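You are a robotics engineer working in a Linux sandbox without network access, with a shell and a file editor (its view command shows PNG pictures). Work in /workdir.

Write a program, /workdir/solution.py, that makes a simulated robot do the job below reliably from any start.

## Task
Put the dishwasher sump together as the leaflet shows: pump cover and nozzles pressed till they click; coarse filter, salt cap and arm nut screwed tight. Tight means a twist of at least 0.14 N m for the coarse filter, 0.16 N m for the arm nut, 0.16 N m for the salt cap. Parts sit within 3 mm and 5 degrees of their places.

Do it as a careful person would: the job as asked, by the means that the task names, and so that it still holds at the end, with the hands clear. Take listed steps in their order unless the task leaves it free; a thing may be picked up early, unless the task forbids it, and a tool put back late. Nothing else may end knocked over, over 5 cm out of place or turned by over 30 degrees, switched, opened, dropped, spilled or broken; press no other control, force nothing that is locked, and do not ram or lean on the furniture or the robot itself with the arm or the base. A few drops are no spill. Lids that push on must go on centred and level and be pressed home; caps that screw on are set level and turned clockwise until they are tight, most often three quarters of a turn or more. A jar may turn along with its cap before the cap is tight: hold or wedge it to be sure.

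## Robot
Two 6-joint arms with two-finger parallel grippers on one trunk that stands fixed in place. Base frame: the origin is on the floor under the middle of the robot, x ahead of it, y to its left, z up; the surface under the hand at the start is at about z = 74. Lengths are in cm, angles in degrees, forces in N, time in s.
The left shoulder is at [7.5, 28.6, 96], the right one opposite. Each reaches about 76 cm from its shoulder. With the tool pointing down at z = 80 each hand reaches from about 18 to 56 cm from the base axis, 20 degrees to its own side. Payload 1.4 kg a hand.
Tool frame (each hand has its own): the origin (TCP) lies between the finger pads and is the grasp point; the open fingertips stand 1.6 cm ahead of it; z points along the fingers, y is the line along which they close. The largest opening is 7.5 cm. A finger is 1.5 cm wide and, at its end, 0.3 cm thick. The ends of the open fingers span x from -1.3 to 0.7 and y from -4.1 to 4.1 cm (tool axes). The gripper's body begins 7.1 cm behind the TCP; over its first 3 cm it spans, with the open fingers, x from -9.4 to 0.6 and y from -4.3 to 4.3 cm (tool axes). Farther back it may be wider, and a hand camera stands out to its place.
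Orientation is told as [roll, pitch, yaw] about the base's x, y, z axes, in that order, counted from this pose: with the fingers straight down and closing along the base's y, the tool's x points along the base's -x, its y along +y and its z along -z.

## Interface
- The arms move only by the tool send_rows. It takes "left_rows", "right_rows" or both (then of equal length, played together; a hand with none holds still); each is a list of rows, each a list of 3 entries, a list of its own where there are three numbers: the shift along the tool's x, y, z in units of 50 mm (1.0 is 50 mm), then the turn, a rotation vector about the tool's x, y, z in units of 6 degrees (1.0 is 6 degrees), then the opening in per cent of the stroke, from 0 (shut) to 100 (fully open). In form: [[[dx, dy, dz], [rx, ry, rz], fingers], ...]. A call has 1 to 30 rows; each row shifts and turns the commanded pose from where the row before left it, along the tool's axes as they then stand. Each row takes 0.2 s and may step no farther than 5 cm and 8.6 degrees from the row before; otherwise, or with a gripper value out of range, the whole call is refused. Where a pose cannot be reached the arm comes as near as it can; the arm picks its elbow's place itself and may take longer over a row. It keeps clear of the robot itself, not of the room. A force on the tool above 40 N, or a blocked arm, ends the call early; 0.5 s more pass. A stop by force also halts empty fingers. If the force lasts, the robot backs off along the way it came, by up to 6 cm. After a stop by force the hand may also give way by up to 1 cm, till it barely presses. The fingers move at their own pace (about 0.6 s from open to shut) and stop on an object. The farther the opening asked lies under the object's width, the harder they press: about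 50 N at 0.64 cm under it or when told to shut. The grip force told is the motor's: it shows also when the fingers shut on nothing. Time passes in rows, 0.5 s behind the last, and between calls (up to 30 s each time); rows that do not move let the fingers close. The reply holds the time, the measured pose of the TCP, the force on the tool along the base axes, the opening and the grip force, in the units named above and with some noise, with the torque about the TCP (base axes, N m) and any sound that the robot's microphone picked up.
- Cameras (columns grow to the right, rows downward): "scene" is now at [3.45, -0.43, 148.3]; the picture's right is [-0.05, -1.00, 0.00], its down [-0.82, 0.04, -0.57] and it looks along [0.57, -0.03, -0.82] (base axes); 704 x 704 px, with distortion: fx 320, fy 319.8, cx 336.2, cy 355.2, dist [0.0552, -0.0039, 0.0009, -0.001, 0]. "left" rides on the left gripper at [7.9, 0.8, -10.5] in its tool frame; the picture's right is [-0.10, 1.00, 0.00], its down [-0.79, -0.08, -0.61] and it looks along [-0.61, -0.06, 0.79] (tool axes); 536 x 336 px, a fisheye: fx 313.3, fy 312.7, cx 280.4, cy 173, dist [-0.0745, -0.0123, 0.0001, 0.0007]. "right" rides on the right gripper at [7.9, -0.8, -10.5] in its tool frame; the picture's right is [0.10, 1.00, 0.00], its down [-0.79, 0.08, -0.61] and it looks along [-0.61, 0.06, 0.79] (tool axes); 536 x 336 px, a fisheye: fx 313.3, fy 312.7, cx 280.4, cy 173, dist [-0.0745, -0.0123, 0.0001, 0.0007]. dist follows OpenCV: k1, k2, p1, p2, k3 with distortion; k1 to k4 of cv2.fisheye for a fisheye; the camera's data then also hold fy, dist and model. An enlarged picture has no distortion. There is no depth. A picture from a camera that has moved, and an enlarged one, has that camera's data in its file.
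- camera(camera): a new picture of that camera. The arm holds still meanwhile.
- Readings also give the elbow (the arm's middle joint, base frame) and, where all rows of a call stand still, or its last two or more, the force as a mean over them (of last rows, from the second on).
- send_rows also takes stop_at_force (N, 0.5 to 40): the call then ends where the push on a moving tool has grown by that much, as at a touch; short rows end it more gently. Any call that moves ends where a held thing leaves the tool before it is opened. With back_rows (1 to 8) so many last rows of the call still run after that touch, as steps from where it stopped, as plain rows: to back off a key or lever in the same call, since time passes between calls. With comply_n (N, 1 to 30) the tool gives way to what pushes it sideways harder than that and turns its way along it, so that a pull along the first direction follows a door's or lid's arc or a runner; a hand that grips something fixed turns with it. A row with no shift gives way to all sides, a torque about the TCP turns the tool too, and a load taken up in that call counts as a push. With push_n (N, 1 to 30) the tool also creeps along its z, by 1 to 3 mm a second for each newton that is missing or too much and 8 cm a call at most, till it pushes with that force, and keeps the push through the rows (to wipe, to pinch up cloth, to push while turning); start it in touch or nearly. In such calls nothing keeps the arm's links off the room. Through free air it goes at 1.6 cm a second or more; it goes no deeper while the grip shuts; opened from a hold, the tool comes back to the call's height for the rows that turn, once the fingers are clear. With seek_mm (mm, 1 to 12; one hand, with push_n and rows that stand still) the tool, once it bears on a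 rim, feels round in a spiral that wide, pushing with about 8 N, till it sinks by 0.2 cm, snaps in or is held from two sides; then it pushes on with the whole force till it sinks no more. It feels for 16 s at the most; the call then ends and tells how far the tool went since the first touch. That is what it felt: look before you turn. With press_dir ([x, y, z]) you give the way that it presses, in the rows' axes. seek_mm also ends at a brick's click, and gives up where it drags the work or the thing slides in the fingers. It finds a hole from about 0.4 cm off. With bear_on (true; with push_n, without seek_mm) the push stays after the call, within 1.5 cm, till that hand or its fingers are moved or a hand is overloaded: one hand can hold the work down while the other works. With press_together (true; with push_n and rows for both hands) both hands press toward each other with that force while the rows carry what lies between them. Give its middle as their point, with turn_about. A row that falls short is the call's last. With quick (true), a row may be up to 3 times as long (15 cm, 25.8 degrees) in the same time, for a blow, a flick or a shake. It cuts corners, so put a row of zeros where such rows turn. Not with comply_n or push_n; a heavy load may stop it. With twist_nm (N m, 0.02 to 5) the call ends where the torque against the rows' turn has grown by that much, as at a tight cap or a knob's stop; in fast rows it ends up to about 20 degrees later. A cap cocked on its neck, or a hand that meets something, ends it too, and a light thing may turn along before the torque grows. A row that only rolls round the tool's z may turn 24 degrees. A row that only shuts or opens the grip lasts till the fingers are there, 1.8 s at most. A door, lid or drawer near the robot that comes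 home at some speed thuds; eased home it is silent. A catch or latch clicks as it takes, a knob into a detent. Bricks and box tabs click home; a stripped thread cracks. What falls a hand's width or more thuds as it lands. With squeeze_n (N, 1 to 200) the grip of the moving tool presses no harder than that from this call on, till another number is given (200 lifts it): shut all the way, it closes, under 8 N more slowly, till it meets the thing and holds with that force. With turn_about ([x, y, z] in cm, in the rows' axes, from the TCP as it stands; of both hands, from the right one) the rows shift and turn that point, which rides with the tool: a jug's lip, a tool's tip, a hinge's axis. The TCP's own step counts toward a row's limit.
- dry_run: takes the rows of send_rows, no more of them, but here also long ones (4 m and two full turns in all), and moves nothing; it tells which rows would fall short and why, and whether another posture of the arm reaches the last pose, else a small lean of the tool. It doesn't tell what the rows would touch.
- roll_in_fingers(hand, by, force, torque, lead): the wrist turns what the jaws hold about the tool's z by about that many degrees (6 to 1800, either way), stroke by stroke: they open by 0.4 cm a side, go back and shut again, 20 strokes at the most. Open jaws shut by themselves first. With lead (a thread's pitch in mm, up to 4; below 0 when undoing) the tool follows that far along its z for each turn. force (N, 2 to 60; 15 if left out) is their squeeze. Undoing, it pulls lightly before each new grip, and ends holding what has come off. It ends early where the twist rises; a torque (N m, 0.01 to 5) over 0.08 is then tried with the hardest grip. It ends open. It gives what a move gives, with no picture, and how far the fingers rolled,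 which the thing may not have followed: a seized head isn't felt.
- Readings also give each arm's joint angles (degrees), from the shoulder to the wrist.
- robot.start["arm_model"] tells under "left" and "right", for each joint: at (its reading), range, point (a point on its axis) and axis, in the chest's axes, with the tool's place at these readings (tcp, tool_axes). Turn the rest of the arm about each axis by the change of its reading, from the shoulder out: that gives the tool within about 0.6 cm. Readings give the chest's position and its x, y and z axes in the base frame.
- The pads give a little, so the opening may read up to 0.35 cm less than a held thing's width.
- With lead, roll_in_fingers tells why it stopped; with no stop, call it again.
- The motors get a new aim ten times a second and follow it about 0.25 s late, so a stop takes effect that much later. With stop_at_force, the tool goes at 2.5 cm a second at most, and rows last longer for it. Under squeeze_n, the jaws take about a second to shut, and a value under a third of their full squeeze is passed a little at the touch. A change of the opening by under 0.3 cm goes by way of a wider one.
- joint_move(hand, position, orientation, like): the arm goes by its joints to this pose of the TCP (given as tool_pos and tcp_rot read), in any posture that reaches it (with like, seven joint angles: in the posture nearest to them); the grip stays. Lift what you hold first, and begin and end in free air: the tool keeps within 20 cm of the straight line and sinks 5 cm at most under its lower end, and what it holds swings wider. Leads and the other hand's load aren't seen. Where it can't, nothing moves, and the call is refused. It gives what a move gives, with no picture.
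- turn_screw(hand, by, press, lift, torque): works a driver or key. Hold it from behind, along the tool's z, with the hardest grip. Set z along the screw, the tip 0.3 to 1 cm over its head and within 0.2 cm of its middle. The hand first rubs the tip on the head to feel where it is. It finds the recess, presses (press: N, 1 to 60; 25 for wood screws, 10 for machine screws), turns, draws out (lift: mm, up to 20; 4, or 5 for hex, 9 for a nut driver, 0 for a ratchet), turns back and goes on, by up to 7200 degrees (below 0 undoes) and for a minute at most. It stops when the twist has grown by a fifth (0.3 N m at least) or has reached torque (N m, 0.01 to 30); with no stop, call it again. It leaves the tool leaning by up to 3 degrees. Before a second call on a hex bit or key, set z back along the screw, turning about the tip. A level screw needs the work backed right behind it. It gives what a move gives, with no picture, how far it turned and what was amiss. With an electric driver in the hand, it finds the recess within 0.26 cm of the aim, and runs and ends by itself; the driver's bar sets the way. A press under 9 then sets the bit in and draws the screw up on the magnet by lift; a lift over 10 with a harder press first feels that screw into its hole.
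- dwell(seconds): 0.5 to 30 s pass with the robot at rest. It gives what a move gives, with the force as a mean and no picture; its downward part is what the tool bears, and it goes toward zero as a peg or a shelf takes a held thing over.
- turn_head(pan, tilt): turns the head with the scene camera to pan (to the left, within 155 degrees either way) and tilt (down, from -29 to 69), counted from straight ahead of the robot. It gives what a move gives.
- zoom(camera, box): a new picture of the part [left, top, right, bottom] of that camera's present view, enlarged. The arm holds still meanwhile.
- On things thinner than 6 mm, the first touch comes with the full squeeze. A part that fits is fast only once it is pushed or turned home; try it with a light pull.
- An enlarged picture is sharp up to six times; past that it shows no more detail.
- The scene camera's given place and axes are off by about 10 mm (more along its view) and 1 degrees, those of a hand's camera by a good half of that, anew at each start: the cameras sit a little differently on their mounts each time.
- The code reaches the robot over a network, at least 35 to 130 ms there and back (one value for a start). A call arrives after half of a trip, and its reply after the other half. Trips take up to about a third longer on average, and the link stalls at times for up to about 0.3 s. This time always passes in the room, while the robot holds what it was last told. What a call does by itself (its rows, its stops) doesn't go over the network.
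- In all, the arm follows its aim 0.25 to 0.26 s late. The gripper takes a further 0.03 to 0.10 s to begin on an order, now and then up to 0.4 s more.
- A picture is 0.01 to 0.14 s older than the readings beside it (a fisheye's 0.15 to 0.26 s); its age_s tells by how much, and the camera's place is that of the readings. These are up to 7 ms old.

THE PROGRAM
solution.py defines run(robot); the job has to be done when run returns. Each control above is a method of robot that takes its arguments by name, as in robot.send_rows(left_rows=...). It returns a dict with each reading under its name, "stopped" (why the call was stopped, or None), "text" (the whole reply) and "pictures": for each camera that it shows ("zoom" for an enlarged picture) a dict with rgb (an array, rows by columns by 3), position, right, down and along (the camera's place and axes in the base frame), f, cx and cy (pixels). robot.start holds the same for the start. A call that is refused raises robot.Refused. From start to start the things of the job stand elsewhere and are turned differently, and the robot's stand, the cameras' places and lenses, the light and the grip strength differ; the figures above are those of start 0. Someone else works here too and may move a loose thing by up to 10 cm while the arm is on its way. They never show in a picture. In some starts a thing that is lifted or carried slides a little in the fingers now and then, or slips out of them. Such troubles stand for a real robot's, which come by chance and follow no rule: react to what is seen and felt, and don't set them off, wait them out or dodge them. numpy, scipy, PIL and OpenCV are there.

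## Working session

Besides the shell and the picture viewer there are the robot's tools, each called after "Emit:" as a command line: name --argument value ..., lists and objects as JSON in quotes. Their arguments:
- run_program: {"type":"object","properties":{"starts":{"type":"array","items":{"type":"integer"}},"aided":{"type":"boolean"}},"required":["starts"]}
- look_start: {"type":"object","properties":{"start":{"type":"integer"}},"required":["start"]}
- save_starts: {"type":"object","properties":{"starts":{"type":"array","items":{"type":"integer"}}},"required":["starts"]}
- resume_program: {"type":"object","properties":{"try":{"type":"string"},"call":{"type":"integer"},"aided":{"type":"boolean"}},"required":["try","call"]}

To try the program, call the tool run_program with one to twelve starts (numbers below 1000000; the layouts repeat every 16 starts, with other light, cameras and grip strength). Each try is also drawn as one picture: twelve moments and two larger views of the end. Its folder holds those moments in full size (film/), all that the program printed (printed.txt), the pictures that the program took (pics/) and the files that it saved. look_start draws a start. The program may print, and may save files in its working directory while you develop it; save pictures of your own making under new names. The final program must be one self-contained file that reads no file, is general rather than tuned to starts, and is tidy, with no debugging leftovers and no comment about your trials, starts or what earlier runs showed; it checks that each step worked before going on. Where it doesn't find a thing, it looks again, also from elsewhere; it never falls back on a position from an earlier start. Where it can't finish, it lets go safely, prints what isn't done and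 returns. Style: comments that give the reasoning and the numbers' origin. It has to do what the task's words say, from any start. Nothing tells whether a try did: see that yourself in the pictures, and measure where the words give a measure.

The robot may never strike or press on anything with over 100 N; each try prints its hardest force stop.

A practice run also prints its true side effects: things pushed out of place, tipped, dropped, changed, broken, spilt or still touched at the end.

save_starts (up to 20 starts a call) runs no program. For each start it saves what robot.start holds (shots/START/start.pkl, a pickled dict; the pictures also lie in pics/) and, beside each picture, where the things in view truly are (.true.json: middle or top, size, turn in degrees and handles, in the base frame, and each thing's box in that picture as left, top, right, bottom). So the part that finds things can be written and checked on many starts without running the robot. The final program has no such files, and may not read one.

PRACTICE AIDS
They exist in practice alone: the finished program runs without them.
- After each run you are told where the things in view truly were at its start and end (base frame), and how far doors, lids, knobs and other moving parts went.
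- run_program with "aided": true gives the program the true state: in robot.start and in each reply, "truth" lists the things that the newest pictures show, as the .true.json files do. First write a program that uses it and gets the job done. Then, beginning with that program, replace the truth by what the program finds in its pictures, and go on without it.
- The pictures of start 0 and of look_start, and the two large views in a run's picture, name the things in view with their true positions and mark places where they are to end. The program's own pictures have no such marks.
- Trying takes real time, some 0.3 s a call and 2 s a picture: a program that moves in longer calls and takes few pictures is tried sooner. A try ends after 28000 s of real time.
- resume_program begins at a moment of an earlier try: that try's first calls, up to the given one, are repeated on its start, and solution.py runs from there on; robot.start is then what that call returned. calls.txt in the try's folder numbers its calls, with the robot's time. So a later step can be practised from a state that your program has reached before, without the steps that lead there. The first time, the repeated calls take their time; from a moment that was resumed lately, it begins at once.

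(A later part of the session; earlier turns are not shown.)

```bash
cd /workdir && ls -la src dev tmp | head -100 && wc -l src/*.py && cat src/10_geometry.py src/20_shape.py src/30_view.py
```

```text
dev:
total 72
drwxr-xr-x  3 agent agent 4096 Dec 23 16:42 .
drwxr-xr-x 10 agent agent 4096 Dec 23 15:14 ..
drwxr-xr-x  2 agent agent 4096 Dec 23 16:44 __pycache__
-rw-r--r--  1 agent agent 3859 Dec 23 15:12 base.py
-rw-r--r--  1 agent agent 1328 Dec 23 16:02 bias.py
-rw-r--r--  1 agent agent 3316 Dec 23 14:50 cal.py
-rw-r--r--  1 agent agent 1086 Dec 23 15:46 cal2.py
-rw-r--r--  1 agent agent  495 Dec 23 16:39 ed.py
-rw-r--r--  1 agent agent 1511 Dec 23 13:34 fingercal.py
-rw-r--r--  1 agent agent 2806 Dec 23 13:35 fingercal2.py
-rw-r--r--  1 agent agent  106 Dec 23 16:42 full.py
-rw-r--r--  1 agent agent 3728 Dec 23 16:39 lib.py
-rw-r--r--  1 agent agent  578 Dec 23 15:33 n.py
-rw-r--r--  1 agent agent 5196 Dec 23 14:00 partcal.py
-rw-r--r--  1 agent agent  788 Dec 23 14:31 plot.py
-rw-r--r--  1 agent agent  586 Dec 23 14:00 sceneviews.py
-rw-r--r--  1 agent agent 4049 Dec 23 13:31 sumpcal.py

src:
total 116
drwxr-xr-x  2 agent agent  4096 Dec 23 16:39 .
drwxr-xr-x 10 agent agent  4096 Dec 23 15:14 ..
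-rw-r--r--  1 agent agent  1683 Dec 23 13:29 10_geometry.py
-rw-r--r--  1 agent agent  6959 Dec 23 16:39 20_shape.py
-rw-r--r--  1 agent agent  6790 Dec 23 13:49 30_view.py
-rw-r--r--  1 agent agent  5098 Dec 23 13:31 40_fit.py
-rw-r--r--  1 agent agent  7970 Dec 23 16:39 50_kit.py
-rw-r--r--  1 agent agent  4782 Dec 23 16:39 60_search.py
-rw-r--r--  1 agent agent 13263 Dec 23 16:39 70_arm.py
-rw-r--r--  1 agent agent  7644 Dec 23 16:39 80_plan.py
-rw-r--r--  1 agent agent  9085 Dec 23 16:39 85_bench.py
-rw-r--r--  1 agent agent  8557 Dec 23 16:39 90_hands.py
-rw-r--r--  1 agent agent 15367 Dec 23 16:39 95_job.py

tmp:
total 27264
drwxr-xr-x  2 agent agent    4096 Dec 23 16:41 .
drwxr-xr-x 10 agent agent    4096 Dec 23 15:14 ..
-rw-r--r--  1 agent agent    9222 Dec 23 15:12 90_job_old.py
-rw-r--r--  1 agent agent 1261069 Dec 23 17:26 a.png
-rw-r--r--  1 agent agent 3513697 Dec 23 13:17 all0.png
-rw-r--r--  1 agent agent 3514685 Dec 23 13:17 all1.png
-rw-r--r--  1 agent agent  690175 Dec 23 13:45 b.png
-rw-r--r--  1 agent agent    2275 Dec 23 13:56 c.py
-rw-r--r--  1 agent agent     548 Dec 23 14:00 d.py
-rw-r--r--  1 agent agent    2352 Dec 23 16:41 fake.py
-rw-r--r--  1 agent agent   61722 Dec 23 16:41 fake.txt
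-rw-r--r--  1 agent agent     700 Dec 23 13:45 h.py
-rw-r--r--  1 agent agent     826 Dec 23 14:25 j.py
-rw-r--r--  1 agent agent    1237 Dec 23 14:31 j2.py
-rw-r--r--  1 agent agent     550 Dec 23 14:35 j3.py
-rw-r--r--  1 agent agent     405 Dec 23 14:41 j4.py
-rw-r--r--  1 agent agent    2612 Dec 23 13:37 k.py
-rw-r--r--  1 agent agent    1084 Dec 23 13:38 kin.pkl
-rw-r--r--  1 agent agent    2904 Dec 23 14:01 lay0.pkl
-rw-r--r--  1 agent agent    2904 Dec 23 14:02 lay1.pkl
-rw-r--r--  1 agent agent    2904 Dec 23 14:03 lay10.pkl
-rw-r--r--  1 agent agent    2904 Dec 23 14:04 lay11.pkl
-rw-r--r--  1 agent agent    2904 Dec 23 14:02 lay2.pkl
-rw-r--r--  1 agent agent    2904 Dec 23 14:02 lay3.pkl
-rw-r--r--  1 agent agent    2904 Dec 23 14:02 lay4.pkl
-rw-r--r--  1 agent agent    2904 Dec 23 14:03 lay5.pkl
-rw-r--r--  1 agent agent    2904 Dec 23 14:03 lay6.pkl
-rw-r--r--  1 agent agent    2904 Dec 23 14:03 lay7.pkl
-rw-r--r--  1 agent agent    2904 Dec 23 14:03 lay8.pkl
-rw-r--r--  1 agent agent    2904 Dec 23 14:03 lay9.pkl
-rw-r--r--  1 agent agent 2610111 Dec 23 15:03 m.png
-rw-r--r--  1 agent agent 1099464 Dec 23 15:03 m2.png
-rw-r--r--  1 agent agent 1973715 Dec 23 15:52 m_arm.png
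-rw-r--r--  1 agent agent 2032639 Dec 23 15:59 m_coarse.png
-rw-r--r--  1 agent agent 1949773 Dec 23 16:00 m_salt.png
-rw-r--r--  1 agent agent 2447397 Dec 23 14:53 m_sieve.png
-rw-r--r--  1 agent agent 2447397 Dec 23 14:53 m_sump.png
-rw-r--r--  1 agent agent 1961025 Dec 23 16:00 m_thrust.png
-rw-r--r--  1 agent agent 2140970 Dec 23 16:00 m_yellow.png
-rw-r--r--  1 agent agent    2186 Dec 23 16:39 p.py
-rw-r--r--  1 agent agent     503 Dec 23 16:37 q.py
-rw-r--r--  1 agent agent     663 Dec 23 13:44 r.py
-rw-r--r--  1 agent agent     841 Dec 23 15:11 s.py
-rw-r--r--  1 agent agent     550 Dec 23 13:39 t.py
-rw-r--r--  1 agent agent   50311 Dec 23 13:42 v.pkl
   67 src/10_geometry.py
  145 src/20_shape.py
  120 src/30_view.py
  100 src/40_fit.py
  138 src/50_kit.py
   86 src/60_search.py
  257 src/70_arm.py
  135 src/80_plan.py
  164 src/85_bench.py
  166 src/90_hands.py
  297 src/95_job.py
 1675 total
# ----------------------------------------------------------------------------------------------
# Geometry. Lengths are in cm, angles in radians, poses are 4 x 4 matrices.
# ----------------------------------------------------------------------------------------------
DEG = np.pi / 180
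UP = np.array([0.0, 0.0, 1.0])
inv = np.linalg.inv
norm = np.linalg.norm


def rotation(vector):
    return cv2.Rodrigues(np.asarray(vector, float))[0]


def rotvec(matrix):
    return Rotation.from_matrix(matrix[:3, :3]).as_rotvec()


def turned(angle):
    return rotation([0, 0, angle])


def frame(axes=None, origin=(0, 0, 0)):
    pose = np.eye(4)
    if axes is not None:
        pose[:3, :3] = axes[:3, :3]
    pose[:3, 3] = origin
    return pose


def upright(x, y, z, yaw=0.0):
    return frame(turned(yaw), (x, y, z))


def shifted(pose, shift):
    return frame(pose, pose[:3, 3] + shift)


def nudged(pose, step):
    """The pose shifted by step[:3] and turned about its own origin by step[3:]."""
    return frame(rotation(step[3:]) @ pose[:3, :3], pose[:3, 3] + step[:3])


def offset(pose, base):
    """The step that nudges base into pose."""
    return np.r_[pose[:3, 3] - base[:3, 3], rotvec(pose[:3, :3] @ base[:3, :3].T)]


def apply(pose, points):
    return np.asarray(points, float) @ pose[:3, :3].T + pose[:3, 3]


def yaw_of(pose):
    return np.arctan2(pose[1, 0] - pose[0, 1], pose[0, 0] + pose[1, 1])


def tilt_of(pose):
    return np.arccos(np.clip(pose[2, 2], -1, 1))


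def wrapped(angle, period=2 * np.pi):
    return (angle + period / 2) % period - period / 2


def unit(vectors):
    return vectors / np.maximum(norm(vectors, axis=-1, keepdims=True), 1e-12)


class Shape:
    """A rigid thing as the cameras see it: points along its edges, and the surfaces that hide."""

    def __init__(self, spacing):
        self.spacing = spacing
        self.points = np.zeros((0, 3))
        self.tangents = np.zeros((0, 3))
        self.bands = []     # turned surfaces: x, y, r0, z0, r1, z1
        self.flanks = []    # those of them whose outline shows
        self.blocks = []    # lowest and highest corner
        self.spheres = []   # height of the centre, radius

    def _along(self, length):
        count = max(2, int(length / self.spacing + 0.37))
        return (np.arange(count)[:, None] + 0.5) / count

    def _add(self, points, tangents):
        self.points = np.vstack([self.points, points])
        self.tangents = np.vstack([self.tangents, np.broadcast_to(tangents, points.shape)])
        return self

    def lines(self, *corners):
        corners = np.array(corners, float)
        for a, b in zip(corners, corners[1:]):
            self._add(a + (b - a) * self._along(norm(b - a)), unit(b - a))
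        return self

    def rectangle(self, x0, x1, y0, y1, z):
        return self.lines((x0, y0, z), (x1, y0, z), (x1, y1, z), (x0, y1, z), (x0, y0, z))

    def box(self, x, y, z0, z1, solid=True):
        """A centred box that reaches x and y to either side, with its twelve edges."""
        for corner in itertools.product((-x, x), (-y, y)):
            self.lines((*corner, z0), (*corner, z1))
        self.rectangle(-x, x, -y, y, z0).rectangle(-x, x, -y, y, z1)
        return self.block(-x, x, -y, y, z0, z1) if solid else self

    def circle(self, radius, z, at=(0, 0)):
        angle = 2 * np.pi * self._along(max(2 * np.pi * radius, 16 * self.spacing))
        cos, sin = np.cos(angle), np.sin(angle)
        return self._add(np.hstack([cos, sin, 0 * cos]) * radius + (*at, z),
                         np.hstack([-sin, cos, 0 * cos]))

    def block(self, x0, x1, y0, y1, z0, z1):
        self.blocks.append(((x0, y0, z0), (x1, y1, z1)))
        return self

    def sphere(self, z, radius):
        self.spheres.append((z, radius))
        return self

    def lathe(self, profile, at=(0, 0), faint=()):
        """A turned body from its (radius, height) corners; the faint ones show no usable edge."""
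        for index, (radius, z) in enumerate(profile):
            if radius > 0 and index not in faint:
                self.circle(radius, z, at)
        for (r0, z0), (r1, z1) in zip(profile, profile[1:]):
            self.bands.append((*at, r0, z0, r1, z1))
            if z1 - z0 > 0.25:
                self.flanks.append((*at, r0, z0, r1, z1))
        return self

    def hull(self):
        """Up to about 120 points that mark out the room that the thing takes."""
        balls = [z * UP + radius * np.vstack([np.eye(3), -np.eye(3)]) for z, radius in self.spheres]
        return np.vstack([self.points[::len(self.points) // 120 + 1], *balls])

    def middle(self):
        return UP * self.hull[:, 2].max() / 2

    def reach(self):
        return norm(self.hull[:, :2], axis=1).max()

    def distance(self, points):
        """How far points (any leading axes) are from the surface; below zero inside a block."""
        nearest = np.full(points.shape[:-1], np.inf)
        for low, high in self.blocks:
            out = np.maximum(low - points, points - high)
            nearest = np.minimum(nearest, norm(np.maximum(out, 0), axis=-1) + np.minimum(out.max(-1), 0))
        for x, y, r0, z0, r1, z1 in self.bands:
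            r, z = np.hypot(points[..., 0] - x, points[..., 1] - y) - r0, points[..., 2] - z0
            share = np.clip((r * (r1 - r0) + z * (z1 - z0)) / ((r1 - r0) ** 2 + (z1 - z0) ** 2), 0, 1)
            nearest = np.minimum(nearest, np.hypot(r - share * (r1 - r0), z - share * (z1 - z0)))
        for z, radius in self.spheres:
            nearest = np.minimum(nearest, norm(points - z * UP, axis=-1) - radius)
        return nearest

    def edges(self, eye):
        """Edge points and their directions, with the outlines of round bodies seen from eye."""
        points, tangents = [self.points], [self.tangents]
        for x, y, r0, z0, r1, z1 in self.flanks:
            cosine = (r0 + (r1 - r0) * (eye[2] - z0) / (z1 - z0)) / np.hypot(eye[0] - x, eye[1] - y)
            for side in (-1, 1) if abs(cosine) < 0.9 else ():
                angle = np.arctan2(eye[1] - y, eye[0] - x) + side * np.arccos(cosine)
                out = np.array([np.cos(angle), np.sin(angle), 0])
                a, b = out * r0 + (x, y, z0), out * r1 + (x, y, z1)
                points.append(a + (b - a) * self._along(z1 - z0))
                tangents.append(np.broadcast_to(unit(b - a), points[-1].shape))
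        for z, radius in self.spheres:
            away = eye - z * UP
            across = unit(np.cross(away, (0.6, 0.8, 0)))
            upward = np.cross(unit(away), across)
            angle = 2 * np.pi * self._along(2 * np.pi * radius)
            ratio = radius ** 2 / (away @ away)
            points.append(z * UP + away * ratio + radius * np.sqrt(1 - ratio)
                          * (np.cos(angle) * across + np.sin(angle) * upward))
            tangents.append(np.cos(angle) * upward - np.sin(angle) * across)
        return np.vstack(points), np.vstack(tangents)

    def hides(self, eye, points, skin=0.04):
        """Which of the points lie behind a surface by more than skin, seen from eye."""
        ray = unit(eye - points)
        ray[np.abs(ray) < 1e-9] = 1e-9
        reach = norm(eye - points, axis=1)
        hidden = np.zeros(len(points), bool)
        dx, dy, dz = ray.T
        for low, high in self.blocks:
            a, b = (low - points) / ray, (high - points) / ray
            enter, leave = np.minimum(a, b).max(1), np.maximum(a, b).min(1)
            hidden |= (leave > enter + 0.04) & (leave > skin) & (enter < reach)
        for x, y, r0, z0, r1, z1 in self.bands:
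            px, py, pz = (points - (x, y, z0)).T
            if abs(z1 - z0) < 0.01:
                t = -pz / dz
                r = np.hypot(px + t * dx, py + t * dy)
                hidden |= (t > skin) & (t < reach) & ((r - r0) * (r - r1) < 0)
                continue
            slope = (r1 - r0) / (z1 - z0)
            r = r0 + slope * pz
            a = dx * dx + dy * dy - (slope * dz) ** 2 + 1e-12
            b = px * dx + py * dy - r * slope * dz
            root = b * b - a * (px * px + py * py - r * r)
            for sign in (-1, 1):
                t = (sign * np.sqrt(np.abs(root)) - b) / a
                share = (pz + t * dz) / (z1 - z0)
                hidden |= (root > 0) & (t > skin) & (t < reach) & (share > 0) & (share < 1)
        for z, radius in self.spheres:
            t = ((z * UP - points) * ray).sum(1)
            hidden |= (t > skin) & (norm(points + t[:, None] * ray - z * UP, axis=1) < radius)
        return hidden


class View:
    """An enlarged picture, which is a plain pinhole view, and where its camera is thought to be."""

    def __init__(self, picture, pose):
        self.rgb = np.asarray(picture["rgb"])
        self.size = self.rgb.shape[0]
        self.f = float(picture["f"])
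        self.centre = np.array([picture["cx"], picture["cy"]], float) - 0.5
        self.pose = pose
        self.blind = np.zeros(self.rgb.shape[:2], np.uint8)    # where the robot itself shows
        # The square root lifts edges in the dark tub to the weight of those on the bright table;
        # colour counts more than brightness, because shadows have none.
        red, green, blue = cv2.split(20 * np.sqrt(self.rgb.astype(np.float32) + 8))
        self.image = cv2.merge([cv2.GaussianBlur((red + green + blue) / 3, (0, 0), 0.6),
                                cv2.GaussianBlur(0.9 * (red - green), (0, 0), 0.9),
                                cv2.GaussianBlur(0.3 * (red + green - 2 * blue), (0, 0), 0.9)])
        self._maps = {}

    def project(self, points):
        """Pixels of points that are given in the camera's frame."""
        return self.centre + self.f * points[..., :2] / np.maximum(points[..., 2:], 0.1)

    def pixels(self, points):
        return self.project(apply(inv(self.pose), points))

    def ground(self, pixels, z):
        """Where the rays through these pixels meet the height z."""
        flat = (np.asarray(pixels, float) - self.centre) / self.f
        rays = flat @ self.pose[:3, :2].T + self.pose[:3, 2]
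        return self.pose[:3, 3] + rays * (z - self.pose[2, 3]) / rays[..., 2:]

    def shows(self, pixels, margin=4):
        inside = ((pixels > margin) & (pixels < self.size - 1 - margin)).all(-1)
        index = np.clip(pixels, 0, self.size - 1).astype(int)
        return inside & (self.blind[index[..., 1], index[..., 0]] == 0)

    def edges(self, things, others=()):
        """The visible edge points and directions of things, a list of (shape, pose).

        others may hide them. Edges that pass close behind another thing are left out too,
        because it is just how the two stand to each other that is not yet known."""
        eye = self.pose[:3, 3]
        found = [(pose, *shape.edges(apply(inv(pose), eye))) for shape, pose in things]
        points = np.vstack([apply(pose, p) for pose, p, _ in found])
        tangents = np.vstack([t @ pose[:3, :3].T for pose, _, t in found])
        keep = self.shows(self.pixels(points)) & ((points - eye) @ self.pose[:3, 2] > 3)
        keep &= np.abs((unit(points - eye) * tangents).sum(1)) < 0.97
        points, tangents = points[keep], tangents[keep]
        beside = [0.12 * sign * self.pose[:3, axis] for axis in (0, 1) for sign in (-1, 1)]
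        for group, shifts, skin in ((things, [0], 0.04), (others, beside, 0.5)):
            for (shape, pose), shift in itertools.product(group, shifts):
                back = inv(pose)
                keep = ~shape.hides(apply(back, eye), apply(back, points + shift), skin)
                points, tangents = points[keep], tangents[keep]
        return points, tangents

    def outline(self, points, tangents):
        """Pixels and unit normals of edge points."""
        pixels = self.pixels(points)
        along = unit(self.pixels(points + 0.01 * tangents) - pixels)
        return pixels, along[:, ::-1] * (1, -1)

    def crossings(self, pixels, normals, reach, count=5):
        """The strongest edges along each normal: their distances and strengths (0 to 1)."""
        steps = np.arange(-reach - 2, reach + 3, dtype=np.float32)
        total = 0
        for aside in (-2.4, -1.2, 0, 1.2, 2.4):
            grid = ((pixels + aside * normals[:, ::-1] * (1, -1))[:, None]
                    + steps[:, None] * normals[:, None]).astype(np.float32)
            total = total + cv2.remap(self.image, grid, None, cv2.INTER_LINEAR,
                                      borderMode=cv2.BORDER_REPLICATE)
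        slope = norm(total[:, 2:] - total[:, :-2], axis=2) / 10
        before, here, after = slope[:, :-2], slope[:, 1:-1], slope[:, 2:]
        peaks = np.where((here >= before) & (here > after), here, 0)
        places = steps[2:-2] + 0.5 * (after - before) / np.maximum(2 * here - before - after, 1e-6)
        order = np.argsort(-peaks, axis=1)[:, :count]
        peaks = np.take_along_axis(peaks, order, 1)
        places = np.where(peaks > 0, np.take_along_axis(places, order, 1), 99)
        peaks = np.maximum(peaks - 0.6, 0)    # the cameras' grain gives slopes up to about 0.6
        return places, peaks / (peaks + 1.5)

    def tints(self):
        """Brightness, redness and blueness as logarithms, counted from those of the table's mat.

        The mat fills most of a wide picture, and dividing by it takes out light and colour cast."""
        red, green, blue = cv2.split(np.log(cv2.GaussianBlur(self.rgb.astype(np.float32), (0, 0), 1) + 8))
        tints = cv2.merge([green, red - green, blue - green])
        return tints - np.median(tints[self.size // 4:-self.size // 4:4, ::4], axis=(0, 1))

    def tints_at(self, points):
        index = np.clip(np.round(self.pixels(points)), 0, self.size - 1).astype(int)
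        return self.tints[index[..., 1], index[..., 0]]

    def edge_maps(self, slack):
        """For eight directions: how near each pixel is to an edge that runs that way (0 to 1)."""
        if slack not in self._maps:
            image = cv2.GaussianBlur(self.image, (0, 0), 0.9)
            gx, gy = (cv2.Sobel(image, cv2.CV_32F, a, 1 - a) / 8 for a in (1, 0))
            xx, yy, xy = (gx * gx).sum(2), (gy * gy).sum(2), (gx * gy).sum(2)
            strength = np.maximum(np.hypot(xx - yy, 2 * xy) ** 0.5 - 0.7, 0)
            strength /= strength + 1.2
            angle = 0.5 * np.arctan2(2 * xy, xx - yy)
            disc = cv2.getStructuringElement(cv2.MORPH_ELLIPSE, (2 * (slack // 2) + 1,) * 2)
            maps = []
            for direction in np.arange(8) * np.pi / 8:
                agrees = np.clip(1.8 - np.abs(wrapped(angle - direction, np.pi)) / 0.24, 0, 1)
                spread = cv2.dilate((strength * agrees).astype(np.float32), disc)
                maps.append(cv2.GaussianBlur(spread, (0, 0), 0.4 * slack))
            self._maps[slack] = np.array(maps)
        return self._maps[slack]

    def match(self, pixels, normals, slack):
        """How well outlines (any leading axes, then points) lie on edges of the picture."""
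        direction = np.round(np.arctan2(normals[..., 1], normals[..., 0]) * 8 / np.pi).astype(int) % 8
        index = np.clip(np.round(pixels), 0, self.size - 1).astype(int)
        near = self.edge_maps(slack)[direction, index[..., 1], index[..., 0]]
        return np.where(self.shows(pixels, 1), near, 0.15).mean(-1)
```

```bash
cd /workdir && cat src/40_fit.py src/50_kit.py
```

```text
# quality: share of the visible edges that were found; spread: covariance of a nudge of the pose.
Fit = collections.namedtuple("Fit", "pose quality spread count")


def doubt(across, height, tilt, yaw):
    """A covariance for nudges, from standard deviations in cm and degrees."""
    return np.diag([across, across, height, tilt * DEG, tilt * DEG, yaw * DEG]) ** 2 + 1e-10 * np.eye(6)


def lever(arm):
    """Turns a nudge about one point into the same motion told about a point arm further on."""
    matrix = np.eye(6)
    matrix[:3, 3:] = np.cross(arm, np.eye(3))
    return matrix


def normal_motion(view, points, normals, pivot):
    """How far each edge point moves along its normal, in pixels, per unit of a nudge about pivot."""
    local = apply(inv(view.pose), points)
    depth = local[:, 2:]
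    inward = -(normals * local[:, :2]).sum(1, keepdims=True) / depth
    by_shift = view.f / depth * np.hstack([normals, inward]) @ view.pose[:3, :3].T
    return np.hstack([by_shift, np.cross(points - pivot, by_shift)])


def likely_poses(view, parts, pose, prior, others, count):
    """A random search through the prior that narrows down; gives the few best distinct poses."""
    points, tangents = view.edges([(shape, pose @ place) for shape, place in parts], others)
    if len(points) < 12:
        return []
    random = np.random.default_rng(0)
    some = random.permutation(len(points))[:220]
    points = points[some]
    normals = view.outline(points, tangents[some])[1]
    root = np.linalg.cholesky(prior)
    motion = normal_motion(view, points, normals, pose[:3, 3]) @ root / np.sqrt(len(points))
    _, gains, axes = np.linalg.svd(motion, full_matrices=False)
    root = root @ axes.T
    draws = 1.2 * random.standard_normal((int(np.clip(np.prod(1 + gains / 1.5) * 12, 300, 6000)), 6))
    for slack in (11, 7, 3) if gains[0] > 6 else (5, 3):
        steps = draws @ root.T
        turns = Rotation.from_rotvec(-steps[:, 3:]).as_matrix()
        pixels = view.pixels((points - pose[:3, 3]) @ turns + (pose[:3, 3] + steps[:, :3])[:, None])
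        order = np.argsort(0.003 * (draws ** 2).sum(1) - view.match(pixels, normals, slack))[:400]
        best = []
        while len(order) and len(best) < 24:
            best.append(order[0])
            order = order[norm((draws[order] - draws[order[0]]) * gains, axis=1) > 1 + slack / 3]
        kept = draws[best]
        scatter = random.standard_normal((50, *kept.shape)) * np.minimum(0.2 * slack / gains, 0.6)
        draws = np.vstack([kept, (kept + scatter).reshape(-1, 6)])
    return [nudged(pose, root @ draw) for draw in kept[:count]]


def snapped(views, parts, pose, guess, prior, others, widths=(3.0, 1.5, 0.8)):
    """Pulls the model's edges on to the nearest edges of the pictures, ever more choosily."""
    stiffness = inv(prior)
    for width in widths:
        motions, places, strengths, weights = [], [], [], []
        for view in views:
            points, tangents = view.edges([(shape, pose @ place) for shape, place in parts], others)
            if len(points) < 8:
                continue
            pixels, normals = view.outline(points, tangents)
            motions.append(normal_motion(view, points, normals, pose[:3, 3]))
            place, strength = view.crossings(pixels, normals, int(3 * width) + 2)
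            places.append(place)
            strengths.append(strength)
            # Points less than 8 pixels apart share their errors, so they share their weight.
            apart = np.median(norm(np.diff(pixels, axis=0), axis=1))
            weights.append(np.full(len(points), min(apart / 8, 1)))
        if not motions:
            return Fit(guess, 0.0, prior, 0)
        motion, place, strength, weight = map(np.concatenate, (motions, places, strengths, weights))
        step, gone = np.zeros(6), offset(pose, guess)
        for narrowing in (1, 1, 0.8, 0.8, 0.65, 0.65):
            miss = place - (motion @ step)[:, None]
            pull = strength ** 2 * np.exp(-0.5 * (miss / (width * narrowing)) ** 2)
            pull *= (weight / (pull.sum(1) + 0.15) / (width * narrowing) ** 2)[:, None]
            known = stiffness + motion.T @ (motion * pull.sum(1, keepdims=True))
            step = np.linalg.solve(known, motion.T @ (pull * place).sum(1) - stiffness @ gone)
        pose = nudged(pose, step)
    miss = place - (motion @ step)[:, None]
    found = (np.minimum(strength / 0.5, 1) * np.exp(-0.5 * miss ** 2)).max(1)
    return Fit(pose, np.average(found, weights=weight), inv(known), len(found))


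def fitted(views, parts, guess, prior, others=(), tries=3):
    """The pose near guess at which parts, a list of (shape, place), best explain the pictures."""
    starts = [guess] + likely_poses(views[0], parts, guess, prior, others, tries)
    fits = [snapped(views, parts, start, guess, prior, others) for start in starts]
    most = max(fit.count for fit in fits) + 1

    def merit(fit):
        gone = offset(fit.pose, guess)
        return fit.quality * (fit.count / most) ** 0.3 - 0.002 * gone @ np.linalg.solve(prior, gone)

    return max(fits, key=merit)




# ----------------------------------------------------------------------------------------------
# The kit. Its sizes were measured by fitting these same models to close pictures from many sides.
# Every thing has its origin in the middle of its foot, z up and x along its length or its rib.
# ----------------------------------------------------------------------------------------------
TABLE = 74.0

# Places on the sump, whose x points to the salt neck's end and whose y points away from the robot.
FLOOR, DECK = 1.2, 5.2
BALL_SEAT, PUMP, STUD = (-9.75, -3.6), (-9.05, 2.21), (-2.74, -0.49)
SPINDLE, NECK = (3.57, 1.83), (10.59, -3.96)
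INNER_HOLE, OUTER_HOLE = 4.7, 8.4    # from the middle of the nozzle arm
SIEVE_REST = (-1.75, 0.47, -1.4)     # the block on which the sieve is laid out, from the sieve


def sump_shape():
    shape = Shape(0.3).box(14.25, 7.77, 0.1, DECK, solid=False).block(-14.25, 14.25, -7.77, 7.77, 0, FLOOR)
    shape.rectangle(-12.77, 6.29, -5.98, 5.98, DECK).rectangle(-12.77, 6.29, -5.98, 5.98, FLOOR)
    shape.block(-14.25, -12.77, -7.77, 7.77, 0, DECK).block(6.29, 14.25, -7.77, 7.77, 0, DECK)
    shape.block(-14.25, 14.25, -7.77, -5.98, 0, DECK).block(-14.25, 14.25, 5.98, 7.77, 0, DECK)
    for at, outer, inner, foot, top in ((PUMP, 2.48, 2.15, FLOOR, 2.35), (STUD, 2.97, 2.55, FLOOR, 1.87),
                                        (BALL_SEAT, 1.25, 0.52, FLOOR, 1.96), (NECK, 1.93, 1.47, DECK, 6.57)):
        shape.lathe([(outer, foot), (outer, top), (inner, top), (inner, foot)], at, faint=(0, 3))
    shape.lathe([(0.24, FLOOR), (0.24, 2.82), (0, 2.82)], PUMP, faint=(0,))
    shape.lathe([(0.283, FLOOR), (0.283, 2.82), (0, 2.82)], STUD, faint=(0,))
    return shape.lathe([(1.305, FLOOR), (1.305, 8.87), (0.694, 8.87), (0.694, 11.85), (0.496, 11.85),
                        (0.496, 13.13), (0, 13.13)], SPINDLE, faint=(4,))


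def sieve_shape():
    """The sieve's origin is in its collar. Its dots are the best edges that it has."""
    shape = Shape(0.25).block(-10.6, 9.6, -6.1, 7.1, 0, 0.17)
    shape.rectangle(-10.57, 9.57, -6.06, 7.06, 0.35).rectangle(-10.18, 9.18, -5.67, 6.7, 0.35)
    shape.lathe([(2.92, 0.18), (2.92, 1.2), (2.64, 1.2), (2.64, 0.18)], faint=(0, 3))
    for x, y in itertools.product(2 * np.arange(9) - 8.32, 2 * np.arange(5) - 3.07):
        if np.hypot(x, y) > 3.6 and np.hypot(x - 6.3, y - 2.3) > 2.3:
            shape.circle(0.75, 0.18, (x, y))
    return shape.circle(1.4, 0.18, np.subtract(SPINDLE, STUD))


def coarse_filter_shape():
    shape = Shape(0.15).box(1.965, 0.37, 6, 7.33)
    for z in (1.26, 2.54, 3.74, 4.7):    # the hoops of its lattice
        shape.circle(1.81, z)
    return shape.lathe([(1.804, 0.11), (1.804, 5.51), (2.394, 5.51), (2.394, 5.9), (2.295, 6), (0, 6)], faint=(1,))


def nozzle_arm_shape():
    shape = Shape(0.15).box(10.2, 1.227, 0.13, 1.34)
    for x in (-OUTER_HOLE, -INNER_HOLE, INNER_HOLE, OUTER_HOLE):
        shape.circle(0.434, 1.34, (x, 0))
    return shape.lathe([(1.67, 0.13), (1.67, 2), (0.713, 2), (0.713, 0)], faint=(0, 3))


def nozzle_shape():
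    return Shape(0.07).lathe([(0, 0.08), (0.396, 0.08), (0.396, 0.7), (0.743, 0.7), (0.743, 1.79), (0.549, 2),
                              (0.17, 2), (0, 2)], faint=(2,))


# width: between the pads; lowest: how far down on the thing the fingertips may come;
# yaws: the ways that the fingers may lean, in the thing's frame (None: any way); along: its x.
Grip = collections.namedtuple("Grip", "width lowest yaws along", defaults=(None, 0.0))
RIB_ENDS, RIB_SIDES = (-np.pi / 2, np.pi / 2), (0, np.pi)


@dataclasses.dataclass(eq=False)
class Thing:
    name: str
    shape: Shape
    colour: tuple              # as View.tints gives it
    paint: tuple               # radius and height of a circle on which that colour shows
    period: float = 0.0        # the turn after which it looks the same again (0: it is round)
    grips: tuple = ()
    pose: np.ndarray = None    # None while it is not known
    fast: bool = False         # it has clicked, or its thread has caught

    @property
    def model(self):
        return self.shape, self.pose

    @property
    def centre(self):
        return apply(self.pose, self.shape.middle)


def make_kit():
    lathe = lambda spacing, profile, *faint: Shape(spacing).lathe(profile, faint=faint)
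    things = [
        Thing("sump", sump_shape(), (-0.2, 0.13, 0.11), (6.9, DECK), 2 * np.pi),
        Thing("peg board", Shape(0.3).box(10.5, 6.2, 0, 1.3), (0.13, 0.31, -0.21), (5.5, 1.3), np.pi),
        Thing("sieve rest", Shape(0.3).box(5.75, 5, 0, 1.4), (0.13, 0.31, -0.21), (4, 1.4), np.pi),
        Thing("valve ball", Shape(0.08).sphere(0.9, 0.9), (-0.29, 0.8, -0.66), (0.4, 1.1), 0, (Grip(1.8, 0.45),)),
        Thing("pump impeller",
              lathe(0.1, [(1.8, 0.05), (1.8, 0.28), (0.7, 0.28), (0.7, 2.0), (0.33, 2.0), (0.33, 0)], 2, 5),
              (0.11, 0.15, 0.07), (1.2, 0.5), 0, (Grip(1.4, 1.25),)),
        Thing("pump cover",
              lathe(0.15, [(2.88, 0.1), (2.88, 1.86), (2.78, 1.98), (0, 1.98)]).circle(2.88, 1.66).box(1.78, 0.24, 1.98, 3.1),
              (0.43, 0.14, 0.09), (2.3, 1.93), np.pi, (Grip(3.6, 2.1, RIB_ENDS), Grip(5.8, 0.5))),
        Thing("flat sieve", sieve_shape(), (-0.4, 0.16, 0.09), (5, 0.28), 2 * np.pi, (Grip(5.9, 0.45),)),
        Thing("fine filter",
              lathe(0.15, [(2.46, 0.16), (2.46, 5.02), (2.835, 5.02), (2.835, 6), (2.248, 6), (2.025, 5.81), (2.025, 0)], 1, 6),
              (-0.27, -0.34, 0.6), (2.5, 6), 0, (Grip(5.67, 5.25),)),
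        Thing("coarse filter", coarse_filter_shape(), (-0.28, 0.1, 0.15), (1.6, 6), np.pi,
              (Grip(4.8, 5.15), Grip(3.95, 6.3, RIB_ENDS), Grip(0.75, 6.3, RIB_SIDES))),
        Thing("salt cap", lathe(0.12, [(2.448, 0.03), (2.448, 1.31), (2.438, 1.647), (2.29, 1.8), (0, 1.8)]),
              (-0.03, -0.42, 0.15), (1.7, 1.8), 0, (Grip(4.9, 0.4),)),
        Thing("thrust ring", lathe(0.1, [(1.3, 0.08), (1.3, 0.8), (0.733, 0.8), (0.733, 0)], 3),
              (0.51, 0.15, 0.09), (1.03, 0.8), 0, (Grip(2.55, 0.15),)),
        Thing("nozzle arm", nozzle_arm_shape(), (0.18, 0.11, 0.15), (1.05, 1.9), np.pi, (Grip(3.25, 1.45),)),
        Thing("arm nut", lathe(0.1, [(1.494, 0.477), (1.494, 1.5), (0.533, 1.5), (0.533, 0)], 3),
              (-0.67, 0.13, 0.16), (1.0, 1.5), 0, (Grip(3.0, 0.45),))]
    for name, colour in (("yellow", (0.3, 0.31, -1.03)), ("green", (-0.07, -0.44, -0.34))):
        things += [Thing(f"{name} nozzle {number}", nozzle_shape(), colour, (0.5, 1.7), 0, (Grip(1.5, 0.9),))
                   for number in (1, 2)]
    return {thing.name: thing for thing in things}


# place: of the seated part, in the frame of its mate; gates: how high above that place it is when
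# its foot meets a rim that it has to pass; thread: how high it is where its thread starts;
# lead: how far a turn draws it down.
Step = collections.namedtuple("Step", "part place gates clicks thread lead mate", defaults=(False, 0, 0, "sump"))

# The leaflet's steps, in its order. The outer nozzles go last: each nozzle steers the freely
# turning arm while it is held, and the outer ones do that with the longer lever.
STEPS = [
    Step("valve ball", (*BALL_SEAT, 1.6), (0.5,)),
    Step("pump impeller", (*PUMP, FLOOR), (1.7,)),
    Step("pump cover", (*PUMP, 1.8), (0.6,), clicks=True),
    Step("flat sieve", (*STUD, DECK), (8.0, 3.8)),
    Step("fine filter", (*STUD, 1.4), (5.0, 0.5)),
    Step("coarse filter", (*STUD, 1.9), (5.5, 1.05), thread=0.7, lead=0.15),
    Step("salt cap", (*NECK, 5.3), (1.3,), thread=0.65, lead=0.4),
    Step("thrust ring", (*SPINDLE, 9.0), (4.2, 2.9)),
    Step("nozzle arm", (*SPINDLE, 9.8), (3.4, 2.1)),
    Step("arm nut", (*SPINDLE, 11.9), (1.3,), thread=0.9, lead=0.15),
    *(Step(f"{colour} nozzle {number}", (side * hole, 0, 0.64), (0.7,), clicks=True, mate="nozzle arm")
      for colour, hole in (("green", INNER_HOLE), ("yellow", OUTER_HOLE)) for number, side in ((1, -1), (2, 1)))]
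```

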